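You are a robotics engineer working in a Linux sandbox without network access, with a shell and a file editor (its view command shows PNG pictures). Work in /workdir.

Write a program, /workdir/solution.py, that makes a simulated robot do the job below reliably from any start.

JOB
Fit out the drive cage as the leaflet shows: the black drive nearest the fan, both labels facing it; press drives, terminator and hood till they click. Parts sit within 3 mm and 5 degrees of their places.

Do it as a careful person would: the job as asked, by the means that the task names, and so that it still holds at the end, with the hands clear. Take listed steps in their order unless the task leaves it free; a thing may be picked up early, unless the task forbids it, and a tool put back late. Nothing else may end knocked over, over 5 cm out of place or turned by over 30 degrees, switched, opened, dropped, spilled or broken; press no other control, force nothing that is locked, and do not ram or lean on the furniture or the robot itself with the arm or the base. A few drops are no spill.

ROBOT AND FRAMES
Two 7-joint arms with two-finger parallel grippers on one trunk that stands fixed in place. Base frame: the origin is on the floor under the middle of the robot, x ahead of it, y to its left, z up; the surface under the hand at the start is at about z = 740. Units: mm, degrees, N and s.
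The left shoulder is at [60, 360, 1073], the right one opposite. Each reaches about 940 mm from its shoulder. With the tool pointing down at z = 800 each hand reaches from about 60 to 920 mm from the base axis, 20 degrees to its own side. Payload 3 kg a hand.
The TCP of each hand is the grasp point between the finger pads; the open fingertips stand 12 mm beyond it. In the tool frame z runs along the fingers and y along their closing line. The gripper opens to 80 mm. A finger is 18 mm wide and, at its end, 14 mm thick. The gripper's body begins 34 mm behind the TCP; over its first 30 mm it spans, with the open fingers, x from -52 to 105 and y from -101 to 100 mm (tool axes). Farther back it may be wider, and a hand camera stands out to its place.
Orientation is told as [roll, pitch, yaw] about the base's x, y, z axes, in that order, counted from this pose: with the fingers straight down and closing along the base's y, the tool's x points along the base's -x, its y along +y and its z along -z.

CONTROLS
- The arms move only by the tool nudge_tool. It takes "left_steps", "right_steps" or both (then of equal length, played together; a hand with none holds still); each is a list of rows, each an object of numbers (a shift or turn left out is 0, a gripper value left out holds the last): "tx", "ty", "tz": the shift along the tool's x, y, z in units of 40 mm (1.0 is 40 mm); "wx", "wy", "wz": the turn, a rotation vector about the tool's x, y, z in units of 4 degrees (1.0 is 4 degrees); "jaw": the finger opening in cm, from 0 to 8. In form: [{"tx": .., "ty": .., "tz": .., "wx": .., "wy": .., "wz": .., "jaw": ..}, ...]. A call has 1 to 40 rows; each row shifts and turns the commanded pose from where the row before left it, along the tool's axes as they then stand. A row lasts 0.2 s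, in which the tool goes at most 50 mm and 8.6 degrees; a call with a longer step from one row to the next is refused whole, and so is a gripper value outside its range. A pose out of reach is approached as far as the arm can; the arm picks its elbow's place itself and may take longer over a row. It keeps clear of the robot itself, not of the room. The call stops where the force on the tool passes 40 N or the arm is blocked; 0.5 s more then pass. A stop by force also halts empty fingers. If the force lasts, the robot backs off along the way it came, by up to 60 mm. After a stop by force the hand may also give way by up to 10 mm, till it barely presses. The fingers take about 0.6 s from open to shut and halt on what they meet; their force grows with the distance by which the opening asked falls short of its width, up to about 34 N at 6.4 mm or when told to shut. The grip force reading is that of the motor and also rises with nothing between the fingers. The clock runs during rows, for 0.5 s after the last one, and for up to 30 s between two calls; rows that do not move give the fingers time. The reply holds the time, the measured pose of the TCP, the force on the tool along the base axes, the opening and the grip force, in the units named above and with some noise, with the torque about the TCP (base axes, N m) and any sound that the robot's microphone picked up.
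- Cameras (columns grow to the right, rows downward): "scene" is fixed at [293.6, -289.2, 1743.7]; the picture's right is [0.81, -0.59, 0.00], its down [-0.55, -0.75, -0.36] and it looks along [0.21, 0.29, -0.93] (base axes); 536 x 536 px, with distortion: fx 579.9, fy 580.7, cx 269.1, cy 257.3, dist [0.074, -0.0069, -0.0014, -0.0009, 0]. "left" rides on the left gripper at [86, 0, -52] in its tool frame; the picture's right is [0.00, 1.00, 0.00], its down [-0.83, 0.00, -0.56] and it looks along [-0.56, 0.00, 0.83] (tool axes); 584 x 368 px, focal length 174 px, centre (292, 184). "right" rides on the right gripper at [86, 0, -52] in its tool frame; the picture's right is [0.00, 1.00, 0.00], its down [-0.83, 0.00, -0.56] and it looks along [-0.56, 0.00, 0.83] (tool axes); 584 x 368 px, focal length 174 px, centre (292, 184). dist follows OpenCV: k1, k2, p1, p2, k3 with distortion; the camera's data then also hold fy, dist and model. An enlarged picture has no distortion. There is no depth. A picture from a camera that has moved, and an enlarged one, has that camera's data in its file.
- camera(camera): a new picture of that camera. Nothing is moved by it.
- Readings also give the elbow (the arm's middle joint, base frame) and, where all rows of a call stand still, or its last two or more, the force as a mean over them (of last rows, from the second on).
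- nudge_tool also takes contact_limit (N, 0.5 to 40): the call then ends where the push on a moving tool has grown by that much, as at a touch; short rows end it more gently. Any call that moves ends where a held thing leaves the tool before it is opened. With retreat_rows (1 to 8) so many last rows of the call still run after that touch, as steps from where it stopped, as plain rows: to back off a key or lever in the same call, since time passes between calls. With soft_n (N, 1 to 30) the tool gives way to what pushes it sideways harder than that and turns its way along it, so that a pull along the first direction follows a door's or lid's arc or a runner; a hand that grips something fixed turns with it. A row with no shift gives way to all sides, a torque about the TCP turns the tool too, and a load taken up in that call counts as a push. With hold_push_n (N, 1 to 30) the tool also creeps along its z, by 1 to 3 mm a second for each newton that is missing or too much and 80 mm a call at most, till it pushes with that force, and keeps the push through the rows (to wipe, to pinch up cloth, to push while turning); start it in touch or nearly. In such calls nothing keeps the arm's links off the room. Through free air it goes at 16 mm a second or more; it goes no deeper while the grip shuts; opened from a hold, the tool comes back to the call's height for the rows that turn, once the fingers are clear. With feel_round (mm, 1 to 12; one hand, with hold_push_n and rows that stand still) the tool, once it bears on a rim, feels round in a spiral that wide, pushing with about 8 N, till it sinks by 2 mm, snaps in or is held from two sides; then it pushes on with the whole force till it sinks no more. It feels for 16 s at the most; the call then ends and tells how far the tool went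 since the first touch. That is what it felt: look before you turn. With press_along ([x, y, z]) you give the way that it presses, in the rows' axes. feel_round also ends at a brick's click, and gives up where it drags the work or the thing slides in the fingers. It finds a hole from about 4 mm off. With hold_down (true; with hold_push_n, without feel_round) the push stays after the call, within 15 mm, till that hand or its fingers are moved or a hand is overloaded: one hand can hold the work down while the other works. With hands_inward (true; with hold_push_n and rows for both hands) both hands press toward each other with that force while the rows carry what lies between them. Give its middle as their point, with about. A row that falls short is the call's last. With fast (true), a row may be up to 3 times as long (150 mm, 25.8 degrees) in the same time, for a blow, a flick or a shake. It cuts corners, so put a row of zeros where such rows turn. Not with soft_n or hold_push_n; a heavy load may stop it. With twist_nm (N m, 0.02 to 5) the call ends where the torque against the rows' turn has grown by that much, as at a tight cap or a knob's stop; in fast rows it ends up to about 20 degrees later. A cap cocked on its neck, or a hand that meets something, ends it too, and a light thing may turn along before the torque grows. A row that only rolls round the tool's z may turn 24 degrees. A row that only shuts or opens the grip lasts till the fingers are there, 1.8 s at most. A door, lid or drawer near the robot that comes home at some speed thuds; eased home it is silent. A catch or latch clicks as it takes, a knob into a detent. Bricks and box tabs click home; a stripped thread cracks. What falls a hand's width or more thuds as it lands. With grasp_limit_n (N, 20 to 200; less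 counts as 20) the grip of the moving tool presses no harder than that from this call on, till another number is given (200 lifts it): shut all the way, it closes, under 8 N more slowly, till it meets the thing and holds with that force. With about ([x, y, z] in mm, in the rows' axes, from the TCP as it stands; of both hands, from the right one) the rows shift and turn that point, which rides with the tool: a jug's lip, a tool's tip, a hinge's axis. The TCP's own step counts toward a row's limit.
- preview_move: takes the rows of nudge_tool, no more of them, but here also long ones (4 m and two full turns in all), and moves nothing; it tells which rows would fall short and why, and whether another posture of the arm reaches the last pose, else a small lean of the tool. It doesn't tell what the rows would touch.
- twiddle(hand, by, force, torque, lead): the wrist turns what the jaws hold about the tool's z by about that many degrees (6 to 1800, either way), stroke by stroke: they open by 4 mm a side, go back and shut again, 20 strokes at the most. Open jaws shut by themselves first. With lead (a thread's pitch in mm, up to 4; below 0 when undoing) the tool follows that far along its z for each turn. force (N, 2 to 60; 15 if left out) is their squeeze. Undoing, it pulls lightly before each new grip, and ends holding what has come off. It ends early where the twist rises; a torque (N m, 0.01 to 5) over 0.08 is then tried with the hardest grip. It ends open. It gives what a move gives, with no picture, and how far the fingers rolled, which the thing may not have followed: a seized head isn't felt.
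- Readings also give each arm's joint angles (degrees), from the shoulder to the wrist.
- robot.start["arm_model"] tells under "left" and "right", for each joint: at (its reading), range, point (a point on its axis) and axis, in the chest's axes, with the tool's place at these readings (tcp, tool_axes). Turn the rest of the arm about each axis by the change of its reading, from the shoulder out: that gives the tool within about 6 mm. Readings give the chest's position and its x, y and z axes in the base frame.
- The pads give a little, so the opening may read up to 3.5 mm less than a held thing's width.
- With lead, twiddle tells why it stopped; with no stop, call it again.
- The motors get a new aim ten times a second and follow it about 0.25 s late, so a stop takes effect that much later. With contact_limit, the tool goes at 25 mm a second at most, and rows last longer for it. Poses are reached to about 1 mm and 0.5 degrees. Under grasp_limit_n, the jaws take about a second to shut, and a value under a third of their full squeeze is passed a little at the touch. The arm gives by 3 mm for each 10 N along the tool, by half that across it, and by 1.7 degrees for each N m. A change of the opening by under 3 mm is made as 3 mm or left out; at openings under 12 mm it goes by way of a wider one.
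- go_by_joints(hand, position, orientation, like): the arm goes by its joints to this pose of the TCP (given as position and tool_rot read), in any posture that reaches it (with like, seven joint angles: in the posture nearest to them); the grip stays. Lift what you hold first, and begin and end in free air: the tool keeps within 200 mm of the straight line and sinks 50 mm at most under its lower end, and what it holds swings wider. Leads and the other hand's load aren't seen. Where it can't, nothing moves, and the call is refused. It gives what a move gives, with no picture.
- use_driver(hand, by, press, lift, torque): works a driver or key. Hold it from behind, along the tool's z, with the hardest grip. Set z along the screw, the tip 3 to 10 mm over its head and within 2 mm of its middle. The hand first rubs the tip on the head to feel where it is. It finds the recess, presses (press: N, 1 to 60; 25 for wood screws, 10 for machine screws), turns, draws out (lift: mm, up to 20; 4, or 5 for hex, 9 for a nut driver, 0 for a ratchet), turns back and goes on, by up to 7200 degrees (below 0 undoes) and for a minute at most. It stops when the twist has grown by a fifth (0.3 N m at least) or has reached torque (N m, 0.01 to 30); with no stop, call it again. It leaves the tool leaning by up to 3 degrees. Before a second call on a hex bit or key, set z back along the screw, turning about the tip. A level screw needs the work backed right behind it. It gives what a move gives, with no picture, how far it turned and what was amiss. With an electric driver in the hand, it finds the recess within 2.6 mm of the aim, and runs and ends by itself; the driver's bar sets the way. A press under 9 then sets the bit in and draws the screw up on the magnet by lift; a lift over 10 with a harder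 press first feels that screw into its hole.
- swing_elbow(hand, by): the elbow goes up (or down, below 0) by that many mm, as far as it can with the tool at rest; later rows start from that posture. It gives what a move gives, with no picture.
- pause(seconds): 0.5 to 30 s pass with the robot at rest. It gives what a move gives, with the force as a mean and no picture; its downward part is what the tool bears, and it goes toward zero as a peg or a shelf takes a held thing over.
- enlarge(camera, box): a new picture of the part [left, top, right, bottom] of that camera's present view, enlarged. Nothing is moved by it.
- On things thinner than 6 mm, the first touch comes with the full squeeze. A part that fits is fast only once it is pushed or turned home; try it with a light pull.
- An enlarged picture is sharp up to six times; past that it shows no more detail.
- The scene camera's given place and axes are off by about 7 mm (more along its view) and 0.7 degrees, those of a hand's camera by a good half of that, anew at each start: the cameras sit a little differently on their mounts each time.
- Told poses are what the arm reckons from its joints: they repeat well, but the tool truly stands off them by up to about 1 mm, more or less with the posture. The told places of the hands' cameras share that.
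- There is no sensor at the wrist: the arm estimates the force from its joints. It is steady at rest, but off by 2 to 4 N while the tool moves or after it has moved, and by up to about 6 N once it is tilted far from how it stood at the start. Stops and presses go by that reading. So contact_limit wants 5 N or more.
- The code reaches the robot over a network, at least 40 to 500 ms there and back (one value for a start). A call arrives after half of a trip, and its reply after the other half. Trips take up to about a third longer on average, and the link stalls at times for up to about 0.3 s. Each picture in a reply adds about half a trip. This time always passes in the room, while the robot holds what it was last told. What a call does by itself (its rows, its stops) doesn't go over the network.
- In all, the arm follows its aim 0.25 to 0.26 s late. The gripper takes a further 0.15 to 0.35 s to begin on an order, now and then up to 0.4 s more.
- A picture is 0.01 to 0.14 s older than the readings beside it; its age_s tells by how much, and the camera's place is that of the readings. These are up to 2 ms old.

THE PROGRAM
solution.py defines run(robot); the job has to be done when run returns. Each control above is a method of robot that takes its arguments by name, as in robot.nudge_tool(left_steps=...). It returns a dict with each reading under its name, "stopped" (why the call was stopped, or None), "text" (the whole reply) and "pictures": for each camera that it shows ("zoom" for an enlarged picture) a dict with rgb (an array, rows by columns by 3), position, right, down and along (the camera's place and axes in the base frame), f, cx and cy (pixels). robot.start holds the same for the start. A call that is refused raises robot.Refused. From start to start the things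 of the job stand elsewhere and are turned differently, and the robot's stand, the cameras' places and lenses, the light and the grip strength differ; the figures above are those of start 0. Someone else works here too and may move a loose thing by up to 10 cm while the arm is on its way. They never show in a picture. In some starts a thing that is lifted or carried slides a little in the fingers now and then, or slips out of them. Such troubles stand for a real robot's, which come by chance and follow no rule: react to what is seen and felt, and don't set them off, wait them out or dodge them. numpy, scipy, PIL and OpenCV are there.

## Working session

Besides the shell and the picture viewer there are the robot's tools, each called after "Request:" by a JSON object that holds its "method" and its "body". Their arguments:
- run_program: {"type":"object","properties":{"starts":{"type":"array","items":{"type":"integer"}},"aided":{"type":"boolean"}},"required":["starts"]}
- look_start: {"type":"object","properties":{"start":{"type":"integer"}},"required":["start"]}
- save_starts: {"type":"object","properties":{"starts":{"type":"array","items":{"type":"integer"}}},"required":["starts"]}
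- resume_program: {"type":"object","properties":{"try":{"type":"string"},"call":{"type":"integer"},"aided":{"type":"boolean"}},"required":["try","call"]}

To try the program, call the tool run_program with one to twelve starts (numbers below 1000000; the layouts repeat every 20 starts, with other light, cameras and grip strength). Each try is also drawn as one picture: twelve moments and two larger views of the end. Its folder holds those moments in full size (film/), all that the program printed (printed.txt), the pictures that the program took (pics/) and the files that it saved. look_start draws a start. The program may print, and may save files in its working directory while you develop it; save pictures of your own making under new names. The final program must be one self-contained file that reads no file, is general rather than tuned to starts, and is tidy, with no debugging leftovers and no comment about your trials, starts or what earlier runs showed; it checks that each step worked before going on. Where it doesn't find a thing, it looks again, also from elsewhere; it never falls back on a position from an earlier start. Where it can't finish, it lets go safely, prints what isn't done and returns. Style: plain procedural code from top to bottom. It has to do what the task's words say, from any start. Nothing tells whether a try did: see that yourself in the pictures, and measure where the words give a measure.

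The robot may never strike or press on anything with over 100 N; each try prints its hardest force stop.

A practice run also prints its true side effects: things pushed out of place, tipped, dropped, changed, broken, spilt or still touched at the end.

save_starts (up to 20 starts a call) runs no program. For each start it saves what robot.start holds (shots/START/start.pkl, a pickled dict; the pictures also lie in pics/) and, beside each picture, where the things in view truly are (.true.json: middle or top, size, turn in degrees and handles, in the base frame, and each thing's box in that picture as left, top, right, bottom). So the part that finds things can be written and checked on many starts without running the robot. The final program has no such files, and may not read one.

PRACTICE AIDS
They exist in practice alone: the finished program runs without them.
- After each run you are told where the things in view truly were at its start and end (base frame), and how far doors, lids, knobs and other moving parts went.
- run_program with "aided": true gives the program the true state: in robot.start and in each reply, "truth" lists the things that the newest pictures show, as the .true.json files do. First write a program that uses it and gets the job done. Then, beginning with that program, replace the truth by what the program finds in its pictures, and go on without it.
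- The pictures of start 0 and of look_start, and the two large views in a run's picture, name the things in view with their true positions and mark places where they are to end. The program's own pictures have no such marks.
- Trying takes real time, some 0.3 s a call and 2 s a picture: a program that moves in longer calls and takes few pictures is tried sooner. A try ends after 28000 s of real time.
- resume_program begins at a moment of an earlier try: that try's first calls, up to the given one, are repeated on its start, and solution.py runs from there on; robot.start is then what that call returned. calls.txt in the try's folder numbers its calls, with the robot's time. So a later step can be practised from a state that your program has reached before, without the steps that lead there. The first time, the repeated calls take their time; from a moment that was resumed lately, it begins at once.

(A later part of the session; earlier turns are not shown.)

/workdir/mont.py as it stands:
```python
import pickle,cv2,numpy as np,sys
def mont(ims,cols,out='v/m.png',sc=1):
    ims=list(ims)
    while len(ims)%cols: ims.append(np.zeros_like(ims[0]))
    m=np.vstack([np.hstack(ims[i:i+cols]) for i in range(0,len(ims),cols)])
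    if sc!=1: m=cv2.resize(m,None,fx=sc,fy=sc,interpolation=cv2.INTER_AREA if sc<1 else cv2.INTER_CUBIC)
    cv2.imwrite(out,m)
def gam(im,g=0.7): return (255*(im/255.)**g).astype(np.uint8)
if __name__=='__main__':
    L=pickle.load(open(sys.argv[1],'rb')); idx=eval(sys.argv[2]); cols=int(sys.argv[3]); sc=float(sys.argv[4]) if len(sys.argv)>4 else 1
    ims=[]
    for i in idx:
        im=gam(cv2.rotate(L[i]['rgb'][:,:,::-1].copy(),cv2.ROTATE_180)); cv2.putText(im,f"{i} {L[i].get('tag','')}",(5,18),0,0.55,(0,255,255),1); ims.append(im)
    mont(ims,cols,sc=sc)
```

```bash
cd /workdir && cat p4_plan.py
```

```text
# -------------------------------------------------------------------------------------------- looking

SURE = .55  # the share of its edges that has to show for a thing to count as seen


def look(hand, points=None):
    """A picture from the hand's camera, enlarged to these points."""
    arm = ARMS[hand]
    zoom, middle = 1, arm["size"] / 2
    if points is not None:
        lens = dict(pose=tool(hand) @ arm["camera"] @ arm["mount"], f=arm["lens"]["f"],
                    centre=np.array([arm["lens"]["cx"], arm["lens"]["cy"]]))
        pixels = np.clip(project(lens, points), 0, arm["size"])
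        zoom = np.clip((arm["size"] / (np.ptp(pixels, axis=0) + 16)).min(), 1, 5)
        middle = (pixels.min(0) + pixels.max(0)) / 2
    if zoom < 1.1:
        shot = call("camera", camera=hand)["pictures"][hand]
    else:
        half = arm["size"] / zoom / 2
        middle = np.clip(middle, half, arm["size"] - half)
        shot = call("enlarge", camera=hand, box=np.r_[middle - half, middle + half].tolist())["pictures"]["zoom"]
    fingers = solid(finger_blocks(max(NOW[hand + "_width"], 0), 2))
    return prepare(shot, camera_pose(shot) @ arm["mount"], [(fingers, tool(hand))])


def scene_without(*names):
    """The shapes and poses of all other things, those in the hands too."""
    held = {arm["held"]: tool(hand) @ arm["grip"] for hand, arm in ARMS.items() if arm["held"]}
    return [(shape_of(name), pose) for name, pose in {**WORLD, **held}.items() if name not in names]


def viewpoint(hand, target, span, yaw=0, pitch=0):
    """A tool pose above all things with the target `span` from the camera, clear of the fingers in the picture."""
    x, y, _ = target - ARMS[hand]["shoulder"]
    pose = frame(angles=(0, pitch, np.degrees(np.arctan2(y, x)) + yaw)) @ DOWN
    pose = frame(target - carry(pose, ARMS[hand]["camera"][:3, 3] + span * np.array([-.35, 0, .94]))) @ pose
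    return within_reach(hand, aloft(pose), 690)


def best_match(shape, guesses, picture, scene, spread=(4, 4, 3, .6, .6, 2)):
    fits = [fit(shape, guess, [picture], scene, spread) for guess in guesses]
    return max(fits, key=lambda result: result[1], default=(None, 0))


def discover(hand, name, shape, around):
    """Find a big thing that stands on the table somewhere round this spot, from one standpoint after another."""
    for shift, yaw in (((0, 0), 0), ((-40, 120), -25), ((-40, -120), 25), ((80, 0), 0)):
        spot = np.r_[np.add(around[:2], shift), TABLE]
        travel(hand, viewpoint(hand, spot, 480, yaw), 80)
        picture = look(hand)
        pose, share = best_match(shape, search(shape, TABLE, picture, spot, 280, 6), picture, [], (5, 5, 5, .6, .6, 2))
        if share > SURE - .15:
            pose, share = fit(shape, pose, [look(hand, carry(pose, shape["points"]))], [], (3, 3, 3, .6, .6, 1))
            if share > SURE - .05:
                return pose
    raise Trouble(f"the {name} was not found")


def calibrate(hand):
    """Find how the camera sits on the hand: seen from several sides, the cage has to stay in one place."""
    cage, views = WORLD["cage"], []
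    for yaw, pitch in ((0, 15), (-55, 0), (-35, -30), (0, 0), (35, -30), (55, 0)):
        travel(hand, viewpoint(hand, carry(cage, (10, -20, 90)), 270, yaw, pitch))
        picture = look(hand, carry(cage, SHAPES["cage"]["points"]))
        seen, share = fit(SHAPES["cage"], cage, [picture], scene_without("cage"), (6, 6, 6, 1.5, 1.5, 1.5))
        if share > SURE - .05:
            views.append((picture, seen))
    if len(views) < 4:
        raise Trouble("the cage did not show from enough sides")
    marks = SHAPES["cage"]["points"][::150]

    def misses(x):
        place = cage @ twist(x[6:])
        pixels = [project(picture, carry(seen, marks))
                  - project(dict(picture, pose=picture["pose"] @ twist(x[:6])), carry(place, marks))
                  for picture, seen in views]
        return np.r_[np.ravel(pixels) / 1.5, x[:6] / (4, 4, 6, .6, .6, .6), place[2, :2] / .002, (place[2, 3] - TABLE) / 1.5]

    x = least_squares(misses, np.zeros(12), loss="soft_l1").x
    ARMS[hand]["mount"] = ARMS[hand]["mount"] @ twist(x[:6])
    WORLD["cage"] = upright(cage @ twist(x[6:]))


def upright(pose):
    return frame(pose[:3, 3], (0, 0, heading(pose)))


def take_stock(hand, holder, around):
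    """Find a holder and those of its parts that are still to be fitted."""
    stock = {name: place for name, place in STOCK[holder].items() if name not in FITTED}
    pieces = [(shape_of(name), place) for name, place in stock.items() if name != "hood"]
    WORLD[holder] = upright(discover(hand, holder, joined([(SHAPES[holder], np.eye(4))] + pieces), around))
    WORLD.update({name: WORLD[holder] @ place for name, place in stock.items()})
    travel(hand, viewpoint(hand, carry(WORLD[holder], (0, 0, 70)), 340))
    picture = look(hand, np.concatenate([outline(name, WORLD[name]) for name in (holder, *stock)]))
    for name in stock:
        WORLD[name], share = fit(shape_of(name), WORLD[name], [picture], scene_without(name), (2, 2, 1, 1, 1, 2))
        if share < SURE:
            seek(hand, name)


def seek(hand, name):
    """Search for a part round the place where it should be, from one side after another."""
    shape, last = shape_of(name), WORLD[name]
    for yaw, span in ((0, 400), (-45, 420), (45, 420), (0, 520)):
        travel(hand, viewpoint(hand, last[:3, 3], span, yaw), 80)
        picture = look(hand, last[:3, 3] + np.array(list(itertools.product((-170, 170), (-170, 170), (0, 60)))))
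        guesses = [last] + search(shape, TABLE + 6 - shape["low"][2], picture, last[:3, 3], 180, 10)
        pose, share = best_match(shape, guesses, picture, scene_without(name), (4, 4, 4, 3, 3, 3))
        if share > SURE - .1:
            pose, share = fit(shape, pose, [look(hand, outline(name, pose))], scene_without(name), (3, 3, 3, 3, 3, 3))
            if share > SURE:
                WORLD[name] = pose
                return
    raise Trouble(f"the {name} was not found")


# ------------------------------------------------------------------------------------------- planning

# For each kind of part: the middle of its top, how far below that the fingertips may reach, and the ways to take
# it, each as the yaw of the hand, the width between the pads and a penalty.
HANDLES = {
    "rail": ((-2, 0, 146), 18, ((90, 4, 0), (0, 26.8, 2))),
    "silver drive": ((0, 0, 147), 19, ((0, 26, 0),)),
    "black drive": ((0, 0, 147), 19, ((0, 26, 0),)),
    "fan": ((0, 0, 102), 19, ((90, 29.4, 0),)),
    "filter": ((0, 0, 102), 19, ((90, 29.6, 0),)),
    "terminator": ((0, 0, 30), 22, ((0, 47.4, 0), (90, 15.5, 0))),
    "hood": ((0, 0, 54), 17, ((0, 11.7, 0), (90, 56.7, 1))),
}
PLAY = 12  # how much wider than a part the fingers stand beside it


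def strain(hand, pose):
    """How awkward a pose is for the arm; infinite where the arm cannot take it."""
    span, turn = posture(hand, pose)[2:]
    spare = 164 - abs(turn + 45)
    if span > 706 or span < 300 or spare < 14:
        return np.inf
    return (max(span - 660, 0) / 30) ** 2 + (max(45 - spare, 0) / 20) ** 2


def plan(name, start, goal):
    """The easiest way to bring a part from one pose to another, or None; the grip is its pose in the tool frame."""
    top, depth, ways = HANDLES[kind(name)]
    others = {other: pose for other, pose in WORLD.items() if other != name}
    options = []
    for (yaw, width, penalty), flip, pitch in itertools.product(ways, (0, 180), range(-40, 16, 5)):
        lean = np.radians(abs(pitch))
        at = np.add(top, (0, 0, 12 * np.cos(lean) + 9 * np.sin(lean) - depth))
        grip = inv(frame(at, (0, pitch, yaw + flip)) @ DOWN)
        poses = [start @ inv(grip), goal @ inv(grip)]
        ends = [(pose, aloft(pose, (name, grip))) for pose in poses]
        for hand in ARMS:
            cost = penalty + abs(pitch) / 15 + (pitch / (12 if pitch > 0 else 25)) ** 2
            cost += sum(max(strain(hand, low), strain(hand, high)) for low, high in ends)
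            options.append((dict(cost=cost, hand=hand, grip=grip, width=width), poses))
    for way, poses in sorted(options, key=lambda option: option[0]["cost"]):
        if way["cost"] < np.inf and all(clearance(way["hand"], pose, round(way["width"] + PLAY), others) > 1.2
                                        for pose in poses):
            return way
    return None


def cost_of(name, start, goal):
    return (plan(name, start, goal) or dict(cost=100))["cost"]
```

```bash
cd /workdir && cat p5_job.py; echo -------; cat debug.py; echo -------; cat hooks.py; echo ------; cat build.py
```

```text
# ------------------------------------------------------------------------------------------------ job

RAIL_SEATS = [frame((x, y, 19.3), (0, 0, 180 * (x > 0))) for x in (-51.1, 51.1) for y in (-25, 25)]
SEATS = {"silver drive": frame((0, 25, 19.3)), "black drive": frame((0, -25, 19.3)), "fan": frame((0, -67.45, 44.7)),
         "filter": frame((0, -86.8, 44.7)), "terminator": frame((108.2, -87, 21.5)), "hood": frame((0, 0, 136.8))}
RISE = {"rail": 126, "silver drive": 146, "black drive": 146, "fan": 101, "filter": 101, "terminator": 9, "hood": 31}
CLICKS = ("silver drive", "black drive", "terminator", "hood")
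RELAYS = {"fan": [frame((55, y, 9.6)) for y in (-13, -75)],
          "terminator": [frame((x, -50.3, 31.4), (0, 0, yaw)) for x in (52, 66) for yaw in (90, -90)]}


def place_cage(pose):
    WORLD.update({name: pose @ seat for name, seat in FITTED.items()}, cage=pose)


def pick(name, goal):
    """Take a part in a way that suits its goal; gives the hand and the width between its pads."""
    for _ in range(6):
        way = plan(name, WORLD[name], goal)
        if way is None:
            raise Trouble(f"no arm can bring the {name} to its place")
        hand, grip, before = way["hand"], way["grip"], WORLD[name]
        travel(hand, raised(before @ inv(grip), 45), way["width"] + PLAY)
        picture = look(hand, outline(name, before))
        seen, share = fit(shape_of(name), before, [picture], scene_without(name), (2.5, 2.5, 1, 1, 1, 2))
        if share < SURE:
            seek(hand, name)
            continue
        WORLD[name] = seen
        if np.linalg.norm(outline(name, seen) - outline(name, before), axis=1).max() > 7:
            continue
        grasp = seen @ inv(grip)
        move(hand, raised(grasp, 24))
        settle(hand, raised(grasp, 24), (0, 0, 0))
        if creep(hand, raised(ARMS[hand]["aim"], -24), 8):
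            move(hand, raised(grasp, 45))
            continue
        settle(hand, grasp, (0, 0, 0))
        loose = untwist(inv(tool(hand)) @ seen @ inv(grip)) * (1, 0, 1, 0, 1, 0)
        if -4 < jaws(hand, 0) - way["width"] < 2 and NOW[hand + "_width"] > .5:
            ARMS[hand].update(held=name, grip=twist(loose) @ grip, width=way["width"])
            del WORLD[name]
            move(hand, raised(ARMS[hand]["aim"], 45), 10)
            return hand
        jaws(hand, way["width"] + PLAY)
        move(hand, raised(grasp, 45), 10)
    raise Trouble(f"the {name} could not be taken")


def measure(hand, base, seat):
    """Find the held part and the thing that is to take it, in one picture."""
    arm = ARMS[hand]
    name, part = arm["held"], tool(hand) @ arm["grip"]
    mouth = outline(name, WORLD[base] @ seat)
    picture = look(hand, np.r_[outline(name, part), mouth + (25, 25, 0), mouth - (25, 25, 0)])
    part, share = fit(shape_of(name), part, [picture], scene_without(name), (1.5, .7, 1, .3, 2, .7), tool(hand))
    if share < SURE - .1:
        raise Trouble(f"the {name} does not show in the hand")
    arm["grip"] = inv(tool(hand)) @ part
    pose, share = fit(SHAPES[base], upright(WORLD[base]), [picture], scene_without(base), (2, 2, .5, .15, .15, .7))
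    if share < SURE - .1:
        raise Trouble(f"the {base} does not show")
    WORLD[base] = pose
    place_cage(WORLD["cage"])


def align(hand, base, seat):
    """Bring the held part to just above the mouth of its seat."""
    arm = ARMS[hand]
    over = raised(seat, RISE[kind(arm["held"])] + 6)
    for _ in range(4):
        measure(hand, base, seat)
        goal, tip = WORLD[base] @ over @ inv(arm["grip"]), arm["grip"][:3, 3]
        miss = np.linalg.norm(outline(arm["held"], goal @ arm["grip"]) - outline(arm["held"], tool(hand) @ arm["grip"]), axis=1).max()
        drop = carry(tool(hand), tip)[2] - carry(goal, tip)[2]
        if drop > 4:
            move(hand, raised(goal, drop))
            if creep(hand, goal, 8):
                raise Trouble(f"the {arm['held']} met something above its seat")
        elif miss > 1.2:
            move(hand, goal)
        settle(hand, goal, tip)
        if miss < 2:
            return


def height_left(hand, base, seat):
    return (inv(WORLD[base] @ seat) @ tool(hand) @ ARMS[hand]["grip"])[2, 3]


def insert(hand, base, seat):
    """Lower the held part into its seat, trying again where it catches."""
    arm = ARMS[hand]
    name = arm["held"]
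    travel(hand, aloft(WORLD[base] @ seat @ inv(arm["grip"]), (name, arm["grip"])))
    for offset in ((0, 0), (0, 0), (.8, 0), (-.8, 0), (0, .8), (0, -.8)):
        align(hand, base, seat @ frame((*offset, 0)))
        top = arm["aim"]
        creep(hand, raised(arm["aim"], -height_left(hand, base, seat) - 4), 7)
        if height_left(hand, base, seat) < (9 if name in CLICKS else 2.5):
            break
        move(hand, top, 8)
    else:
        raise Trouble(f"the {name} catches on its way in")
    if name in CLICKS and base == "cage":
        creep(hand, raised(arm["aim"], -height_left(hand, base, seat) - 14), 30, 2)


def release(hand):
    arm = ARMS[hand]
    WORLD[arm["held"]] = tool(hand) @ arm["grip"]
    arm["held"] = None
    jaws(hand, arm["width"] + PLAY)
    move(hand, raised(arm["aim"], 45), 10)


def check(hand, name, seat):
    """How far the part is from its seat, as seen from where the hand stands: shift and turn in the seat's frame."""
    shape = shape_of(name)
    FITTED[name] = seat
    place_cage(WORLD["cage"])
    top = outline(name, WORLD[name])[1::2]
    picture = look(hand, np.r_[top + (30, 30, 10), top - (30, 30, 40)])
    pose, share = fit(SHAPES["cage"], upright(WORLD["cage"]), [picture], scene_without("cage"), (2, 2, .5, .15, .15, .7))
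    if share > SURE - .1:
        place_cage(pose)
    seen, share = fit(shape, WORLD[name], [picture], scene_without(name), (.5, .5, 4, .3, .3, .7))
    return untwist(inv(WORLD[name]) @ seen), share


def install(name, seat):
    if plan(name, WORLD[name], WORLD["cage"] @ seat) is None and name in RELAYS:
        spot = min(RELAYS[name], key=lambda spot: cost_of(name, WORLD[name], WORLD["rail holder"] @ spot)
                   + cost_of(name, WORLD["rail holder"] @ spot, WORLD["cage"] @ seat))
        hand = pick(name, WORLD["rail holder"] @ spot)
        insert(hand, "rail holder", spot)
        release(hand)
    hand = pick(name, WORLD["cage"] @ seat)
    insert(hand, "cage", seat)
    release(hand)
    check(hand, name, seat)


def survey():
    """Find the cage and the holders, and calibrate both cameras."""
    for hand, arm in ARMS.items():
        move(hand, raised(arm["aim"], max(parking(hand)[2, 3] - arm["aim"][2, 3], 0)))
    for hand, holder in (("right", "drive holder"), ("left", "rail holder")):
        if "cage" not in WORLD:
            WORLD["cage"] = upright(discover(hand, "cage", SHAPES["cage"], (650, 0)))
        calibrate(hand)
        take_stock(hand, holder, WORLD["cage"][:2, 3] + (-20, 280 * ARMS[hand]["side"]))


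def run(robot):
    wake(robot)
    survey()
    rails = [f"rail {i}" for i in (1, 2, 3, 4)]
    costs = np.array([[cost_of(name, WORLD[name], WORLD["cage"] @ seat) for seat in RAIL_SEATS] for name in rails])
    steps = [(rails[i], RAIL_SEATS[j]) for i, j in zip(*linear_sum_assignment((costs + 1) ** 2))]
    for name, seat in steps + list(SEATS.items()):
        if name == "hood":
            seat = min((seat, seat @ frame(angles=(0, 0, 180))), key=lambda s: cost_of(name, WORLD[name], WORLD["cage"] @ s))
        install(name, seat)
    for hand in ARMS:
        park(hand)
-------


# ================================================================== DEBUG HOOKS (dev builds only)
import os, pickle, sys, time, traceback, copy
DBG = dict(n=0, calls=0, log=open("log.txt", "w"), fits=[], t0=time.time(), pics={}, mute=0)
np.set_printoptions(precision=2, suppress=True, linewidth=200)
def L(*a):
    print(f"[{DBG['calls']:3d} {NOW.get('time', 0):5.0f}]", *a, file=DBG["log"], flush=True)
_call, _fit, _look, _run = call, fit, look, run
def call(control, **k):
    r = _call(control, **k); DBG["calls"] += 1
    if control == "nudge_tool":
        h = "left" if "left_steps" in k else "right"
        extra = {x: r[x] for x in r if not x.startswith(("left", "right", "chest")) and x not in ("time", "text", "pictures", "truth", "stopped")}
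        if r["stopped"] or extra or "contact_limit" in k or "hold_push_n" in k:
            L("  nudge", h, len(k[h + "_steps"]), {a: b for a, b in k.items() if "steps" not in a}, "F", r[h + "_force"], "M", r[h + "_moment"], "w", r[h + "_width"], "z", r[h + "_position"][2], (r["stopped"] or "")[:110], extra or "")
    return r
def look(hand, points=None):
    p = _look(hand, points); DBG["n"] += 1; p["n"] = DBG["n"]
    DBG["pics"][p["n"]] = {k: v for k, v in p.items() if k not in ("slopes", "screen")} | dict(tool=tool(hand), width=NOW[hand + "_width"], hand=hand, truth=NOW.get("truth"), mount=ARMS[hand]["mount"])
    return p
def _name(shape):
    return next((k for k, s in SHAPES.items() if s is shape), "set")
def fit(shape, guess, pictures, scene, spread, axes=None):
    pose, share = _fit(shape, guess, pictures, scene, spread, axes)
    ax = axes if axes is not None else guess @ frame((shape["low"] + shape["high"]) / 2)
    who = sys._getframe(1).f_code.co_name
    if not DBG["mute"]:
        L(f"  fit#{len(DBG['fits'])} {who} {_name(shape)} pic{pictures[0].get('n')} f={pictures[0]['f']:.0f} share={share:.2f} d=", untwist(inv(ax) @ pose @ inv(guess) @ ax))
        DBG["fits"].append(dict(name=_name(shape), guess=guess, pose=pose, share=share, pics=[p.get("n") for p in pictures], scene=[(_name(s), p) for s, p in scene], spread=spread, axes=axes, who=who))
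    return pose, share
def _trace(fname, show=lambda *a, **k: "", after=None, mute=0):
    f = globals()[fname]
    def g(*a, **k):
        if show is not None: L(fname, show(*a, **k))
        DBG["mute"] += mute
        try: r = f(*a, **k)
        except Trouble as e:
            L("TROUBLE in", fname, e); raise
        finally: DBG["mute"] -= mute
        if after: L(" ", fname, "->", after(r, *a, **k))
        return r
    globals()[fname] = g
def _st(p): return np.r_[p[:3, 3], Rotation.from_matrix(p[:3, :3]).as_euler("xyz", degrees=True)]
exec(open("/workdir/hooks.py").read())
def run(robot):
    try:
        if os.path.exists("/workdir/RESUME"):
            exec(open("/workdir/RESUME").read(), globals(), dict(robot=robot))
        else:
            _run(robot)
    except Exception:
        L(traceback.format_exc()); print(traceback.format_exc()[-400:])
    finally:
        for p in DBG["pics"].values(): p["rgb"] = cv2.imencode(".png", p["rgb"])[1]
        pickle.dump(dict(pics=DBG["pics"], fits=DBG["fits"]), open("dbg.pkl", "wb"))
        L("end real", round(time.time() - DBG["t0"]), "clicks", NOW.get("clicks"))
        print("real s", round(time.time() - DBG["t0"]), "pics", DBG["n"], "clicks", NOW.get("clicks"))
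-------
def _snap(tag):
    pickle.dump(copy.deepcopy(dict(ARMS=ARMS, WORLD=WORLD, FITTED=FITTED, clicks=NOW["clicks"])), open(f"state_{DBG['calls']}.pkl", "wb")); return tag
_trace("best_match", None, lambda r, shape, g, *a, **k: (_name(shape), len(g), None if r[0] is None else _st(r[0]), round(r[1], 2)), 1)
_trace("calibrate", lambda h: h, lambda r, h: (untwist(ARMS[h]["mount"]), _st(WORLD["cage"])))
_trace("take_stock", lambda h, n, a: n)
_trace("seek", lambda h, n: n)
_trace("install", lambda n, *a: _snap("=========== " + n))
_trace("pick", lambda n, *a: n, lambda h, n, *a: (h, "w", NOW[h + "_width"], "F", NOW[h + "_force"], _st(inv(ARMS[h]["grip"]) @ DOWN), NOW[h + "_joint angles"]))
_trace("align", None, lambda r, h, b, s: ("part-seat", untwist(inv(WORLD[b] @ s) @ tool(h) @ ARMS[h]["grip"]), "F", NOW[h + "_force"], NOW[h + "_joint angles"]))
_trace("height_left", None, lambda r, h, b, s: untwist(inv(WORLD[b] @ s) @ tool(h) @ ARMS[h]["grip"]))
_trace("check", None, lambda r, *a: r)
------
import sys
src=''.join(open(f'/workdir/{f}').read() for f in('p1_shapes.py','p2_vision.py','p3_motion.py','p4_plan.py','p5_job.py'))
open('/workdir/main.py','w').write(src)
open('/workdir/solution.py','w').write(src+(open('/workdir/debug.py').read() if sys.argv[1]=='dev' else ''))
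compile(open('/workdir/solution.py').read(),'solution.py','exec')
```

```bash
cd /workdir; ls runs; ls runs/009*; cat ov.py; cat rp.py
```

```text
002_start0
003_start0
004_start1
005_start17
006_start17
007_start10
007_start12
007_start14
007_start15
007_start2
007_start3
007_start5
007_start7
008_start0
009_start17
calls.txt
dbg.pkl
film
film.png
log.txt
pics
printed.txt
solution.py
state_117.pkl
state_150.pkl
state_186.pkl
state_211.pkl
state_246.pkl
state_270.pkl
state_300.pkl
state_44.pkl
"""ov.py run fit-indices cols [scale]: overlay of logged fits"""
import pickle,sys,glob
from main import *
from mont import mont,gam
def load(run):
    d=glob.glob(f'/workdir/runs/{run}*')[0]
    return pickle.load(open(d+'/dbg.pkl','rb'))
def pic(D,n):
    p=D['pics'][n];shot=dict(rgb=cv2.imdecode(p['rgb'],1),f=p['f'],cx=p['centre'][0]+.5,cy=p['centre'][1]+.5)
    return dict(prepare(shot,p['pose'],[(solid(finger_blocks(max(p['width'],0),2)),p['tool'])]),n=n)
def scene(F): return [(SHAPES[n],p) for n,p in F['scene']]
def draw(pic,items,sc=1.5,text=''):
    im=cv2.resize(gam(pic['rgb'][:,:,::-1].copy()),None,fx=sc,fy=sc,interpolation=cv2.INTER_CUBIC)
    for shape,pose,scn in items:
        pts,px,n,step,w=edges_in(pic,shape,pose,scn)
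        if not len(px): continue
        pl,st=matches(pic,px,n,step,5);ok=(st*np.exp(-.5*(pl/1.2)**2)).max(1)
        for p,o,ww in zip(px,ok,w):
            q=((p+.5)*sc-.5)
            cv2.circle(im,(int(q[0]*16),int(q[1]*16)),int(5+12*ww),(0,255,0) if o>.4 else (255,0,255),-1,cv2.LINE_AA,4)
    im=cv2.rotate(im,cv2.ROTATE_180);cv2.putText(im,text,(5,18),0,0.55,(0,255,255),1);return im
if __name__=='__main__':
    D=load(sys.argv[1]);ims=[];sc=float(sys.argv[4]) if len(sys.argv)>4 else 1.5
    for g in eval(sys.argv[2]):
        if isinstance(g,str): ims.append(draw(pic(D,int(g)),[],sc,'pic'+g));continue
        Fs=[D['fits'][i] for i in np.atleast_1d(g)]
        for n in Fs[0]['pics']:
            ims.append(draw(pic(D,n),[(SHAPES[F['name']],F['pose'],scene(F)) for F in Fs if F['name']!='set'],sc,f"{g} pic{n} "+' '.join(f"{F['name']} {F['share']:.2f}" for F in Fs)))
    mont(ims,int(sys.argv[3]))
"""rp.py run indices [draw]: replay logged fits with the present code"""
from ov import *
np.set_printoptions(precision=2,suppress=True,linewidth=200)
if __name__=='__main__':
  D=load(sys.argv[1]);ims=[]
  for i in eval(sys.argv[2]):
    F=D['fits'][i]
    if F['name']=='set': continue
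    sh=SHAPES[F['name']];P=[pic(D,n) for n in F['pics']]
    pose,share=fit(sh,F['guess'],P,scene(F),F['spread'],F['axes'])
    ax=F['axes'] if F['axes'] is not None else F['guess']@frame((sh['low']+sh['high'])/2)
    d=lambda p:untwist(inv(ax)@p@inv(F['guess'])@ax)
    print(i,F['who'],F['name'],f"{F['share']:.2f}",d(F['pose']),f'-> {share:.2f}',d(pose))
    if len(sys.argv)>3: ims.append(draw(P[0],[(sh,pose,scene(F))],1.6,f'{i} {share:.2f}'))
  if ims: mont(ims,2)
```

```bash
cd /workdir && cut -c1-190 runs/009*/log.txt | sed -n 1,60p; cat runs/009*/printed.txt | tail -30
```

```text
[  1     2]   nudge left 6 {} F [2.4, -0.8, -0.1] M [0.02, 0.22, -0.01] w 79.9 z 1150.7  {'head pan, tilt': [-5.9, 41.5]}
[  2     3]   nudge right 4 {} F [1.3, -0.1, -1.0] M [0.11, 0.06, -0.08] w 79.9 z 1150.8  {'head pan, tilt': [-5.9, 41.5]}
[  3     6]   nudge left 12 {} F [-0.7, 1.1, 0.7] M [-0.18, -0.02, 0.06] w 79.9 z 1150.0  {'head pan, tilt': [-5.9, 41.5]}
[  4     9]   nudge right 8 {} F [1.2, -0.5, 0.1] M [0.08, 0.02, -0.08] w 79.9 z 1138.6  {'head pan, tilt': [-5.9, 41.5]}
[  5     9]   best_match -> ('cage', 6, array([583.8 , -51.12, 730.98,   0.27,  -0.02, -98.67]), np.float64(0.59))
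[  6     9]   fit#0 discover cage pic2 f=370 share=0.69 d= [-0.41  0.24  2.64  0.23 -0.17 -0.11]
[  6     9] calibrate right
[  7    13]   nudge right 6 {} F [0.2, -1.2, -0.5] M [0.06, 0.0, -0.01] w 79.9 z 1020.6  {'head pan, tilt': [-5.9, 41.5]}
[  8    13]   fit#1 calibrate cage pic3 f=332 share=0.68 d= [ 0.9  -2.86 -1.73  0.57 -0.25  0.1 ]
[  9    17]   nudge right 12 {} F [0.2, -1.2, -1.3] M [0.14, -0.04, 0.08] w 79.9 z 1025.5  {'head pan, tilt': [-5.9, 41.5]}
[ 10    17]   fit#2 calibrate cage pic4 f=363 share=0.67 d= [ 4.86 -0.16  0.4   0.33 -0.37  0.04]
[ 11    20]   nudge right 9 {} F [0.5, -1.0, -1.9] M [0.16, -0.07, 0.16] w 79.9 z 993.6  {'head pan, tilt': [-5.9, 41.5]}
[ 12    20]   fit#3 calibrate cage pic5 f=334 share=0.73 d= [ 1.69  1.56  3.69  0.4  -0.04 -0.14]
[ 13    23]   nudge right 11 {} F [0.2, -0.5, 0.3] M [0.16, 0.09, -0.08] w 79.9 z 1025.5  {'head pan, tilt': [-6.0, 41.5]}
[ 14    23]   fit#4 calibrate cage pic6 f=294 share=0.62 d= [-0.54 -1.3  -1.99  0.15 -0.3   0.07]
[ 15    26]   nudge right 11 {} F [1.5, -0.7, -0.7] M [0.08, 0.15, 0.06] w 79.9 z 994.2  {'head pan, tilt': [-5.9, 41.5]}
[ 16    26]   fit#5 calibrate cage pic7 f=303 share=0.71 d= [-4.55 -4.65  2.88  0.07  0.02 -0.13]
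[ 17    29]   nudge right 9 {} F [0.6, -0.5, 0.8] M [0.15, 0.02, -0.01] w 79.9 z 1025.3  {'head pan, tilt': [-5.9, 41.5]}
[ 18    29]   fit#6 calibrate cage pic8 f=356 share=0.67 d= [-2.39 -6.89 -0.07  0.36  0.22  0.  ]
[ 18    29]   calibrate -> (array([-3.09, -0.66, -7.68,  0.23,  0.58, -0.24]), array([577.93, -53.66, 738.99,   0.  ,   0.  , -98.25]))
[ 18    29] take_stock drive holder
[ 19    33]   nudge right 14 {} F [0.1, 1.4, -0.4] M [-0.14, 0.07, 0.03] w 79.9 z 1139.9  {'head pan, tilt': [-6.0, 41.5]}
[ 20    33]   best_match -> ('set', 6, array([ 534.94, -366.43,  737.15,   -0.11,   -0.15,  -92.9 ]), np.float64(0.69))
[ 21    33]   fit#7 discover set pic10 f=435 share=0.71 d= [-0.49 -0.74  1.54  0.56  0.11 -0.15]
[ 22    36]   nudge right 5 {} F [1.1, -0.6, 0.0] M [0.16, 0.17, 0.12] w 79.9 z 1076.5  {'head pan, tilt': [-5.9, 41.5]}
[ 23    36]   fit#8 take_stock silver drive pic11 f=376 share=0.77 d= [-0.02 -0.12  0.66  1.32 -0.18 -0.22]
[ 23    36]   fit#9 take_stock black drive pic11 f=376 share=0.86 d= [-0.02 -1.45  0.21  0.2  -0.09  0.03]
[ 23    36]   fit#10 take_stock terminator pic11 f=376 share=0.80 d= [-1.32 -0.94 -0.07 -0.87  4.04 -0.68]
[ 23    36]   fit#11 take_stock hood pic11 f=376 share=0.15 d= [ 1.11  6.77  1.36  0.23 -0.85 -1.24]
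[ 23    36] seek hood
[ 24    38]   nudge right 5 {} F [1.3, 0.8, 0.9] M [0.12, 0.08, -0.02] w 79.9 z 1073.3  {'head pan, tilt': [-5.9, 41.5]}
[ 25    38]   best_match -> ('hood', 11, array([ 439.27, -283.59,  747.11,    4.95,    2.45,  179.12]), np.float64(0.86))
[ 26    38]   fit#12 seek hood pic13 f=731 share=0.84 d= [-0.09 -0.1  -0.35 -0.11  0.39 -0.12]
[ 26    38] calibrate left
[ 27    42]   nudge right 8 {} F [1.2, -0.7, 0.4] M [0.19, 0.02, 0.13] w 79.9 z 1150.3  {'head pan, tilt': [-5.9, 41.5]}
[ 28    47]   nudge left 20 {} F [2.1, 3.2, -1.0] M [-0.34, 0.33, 0.06] w 79.9 z 1025.0  {'head pan, tilt': [-5.9, 41.5]}
[ 29    47]   fit#13 calibrate cage pic14 f=377 share=0.73 d= [ 3.58  0.72  3.54  0.28 -0.4  -0.3 ]
[ 30    50]   nudge left 12 {} F [1.1, 0.0, 0.9] M [0.11, 0.12, 0.1] w 79.9 z 1030.6  {'head pan, tilt': [-5.9, 41.5]}
[ 31    50]   fit#14 calibrate cage pic15 f=444 share=0.75 d= [ 3.33 -4.28  4.83 -0.02 -0.47 -0.35]
[ 32    53]   nudge left 9 {} F [1.1, -0.9, 0.6] M [0.01, 0.17, 0.17] w 79.9 z 1000.0  {'head pan, tilt': [-5.9, 41.5]}
[ 33    53]   fit#15 calibrate cage pic16 f=307 share=0.76 d= [ 2.7  -3.1   6.36  0.27 -0.61 -0.35]
[ 34    56]   nudge left 11 {} F [0.6, 0.4, 1.4] M [-0.05, 0.19, 0.1] w 79.9 z 1030.4  {'head pan, tilt': [-5.9, 41.5]}
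[ 35    56]   fit#16 calibrate cage pic17 f=334 share=0.72 d= [ 2.9   0.02  4.91  0.34 -0.31 -0.3 ]
[ 36    59]   nudge left 11 {} F [0.0, -0.5, 1.8] M [-0.08, 0.02, 0.2] w 79.9 z 999.6  {'head pan, tilt': [-5.9, 41.5]}
[ 37    59]   fit#17 calibrate cage pic18 f=339 share=0.78 d= [ 0.68  0.35  6.41  0.5   0.01 -0.45]
[ 38    62]   nudge left 9 {} F [0.2, -0.9, 0.0] M [-0.01, 0.08, 0.07] w 79.9 z 1030.2  {'head pan, tilt': [-5.9, 41.5]}
[ 39    62]   fit#18 calibrate cage pic19 f=319 share=0.70 d= [ 0.05  2.79  3.13  0.31 -0.04 -0.33]
[ 39    62]   calibrate -> (array([ 1.21, -2.39, -0.17,  0.45,  0.25, -0.17]), array([575.97, -52.67, 741.5 ,   0.  ,   0.  , -98.32]))
[ 39    62] take_stock rail holder
[ 40    66]   nudge left 12 {} F [0.3, 0.4, -0.2] M [-0.06, 0.04, 0.0] w 79.9 z 1138.6  {'head pan, tilt': [-5.9, 41.5]}
[ 41    66]   best_match -> ('set', 6, array([499.41, 192.92, 740.73,   0.24,   0.07, -92.39]), np.float64(0.65))
[ 42    66]   fit#19 discover set pic21 f=523 share=0.77 d= [ 0.03  0.06  0.5  -0.1  -0.17  0.04]
[ 43    69]   nudge left 5 {} F [1.0, -0.6, 1.0] M [0.12, 0.21, 0.14] w 79.9 z 1078.0  {'head pan, tilt': [-5.9, 41.5]}
[ 44    69]   fit#20 take_stock rail pic22 f=424 share=0.64 d= [ 0.14 -3.42 -0.41 -3.52 -0.53  1.44]
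[ 44    69]   fit#21 take_stock rail pic22 f=424 share=0.65 d= [-0.16 -0.59 -0.02 -0.73 -0.41 -0.89]
[ 44    69]   fit#22 take_stock rail pic22 f=424 share=0.79 d= [-0.55 -0.76 -1.02 -0.07  0.39 -0.86]
[ 44    69]   fit#23 take_stock rail pic22 f=424 share=0.77 d= [-0.67 -0.24 -0.66  0.4  -0.04 -1.95]
[ 44    69]   fit#24 take_stock fan pic22 f=424 share=0.85 d= [-0.06 -0.52 -0.34 -0.76 -0.23 -0.06]
[ 44    69]   fit#25 take_stock filter pic22 f=424 share=0.76 d= [-0.46 -0.62  0.87 -0.34  0.2   0.21]
[ 44    69] install =========== rail 1

  File "solution.py", line 964, in g
    try: r = f(*a, **k)
             ~^^^^^^^^^
  File "solution.py", line 899, in install
    hand = pick(name, WORLD["cage"] @ seat)
  File "solution.py", line 964, in g
    try: r = f(*a, **k)
             ~^^^^^^^^^
  File "solution.py", line 808, in pick
    raise Trouble(f"the {name} could not be taken")
<run_path>.Trouble: the filter could not be taken

real s 470 pics 82 clicks 0
```

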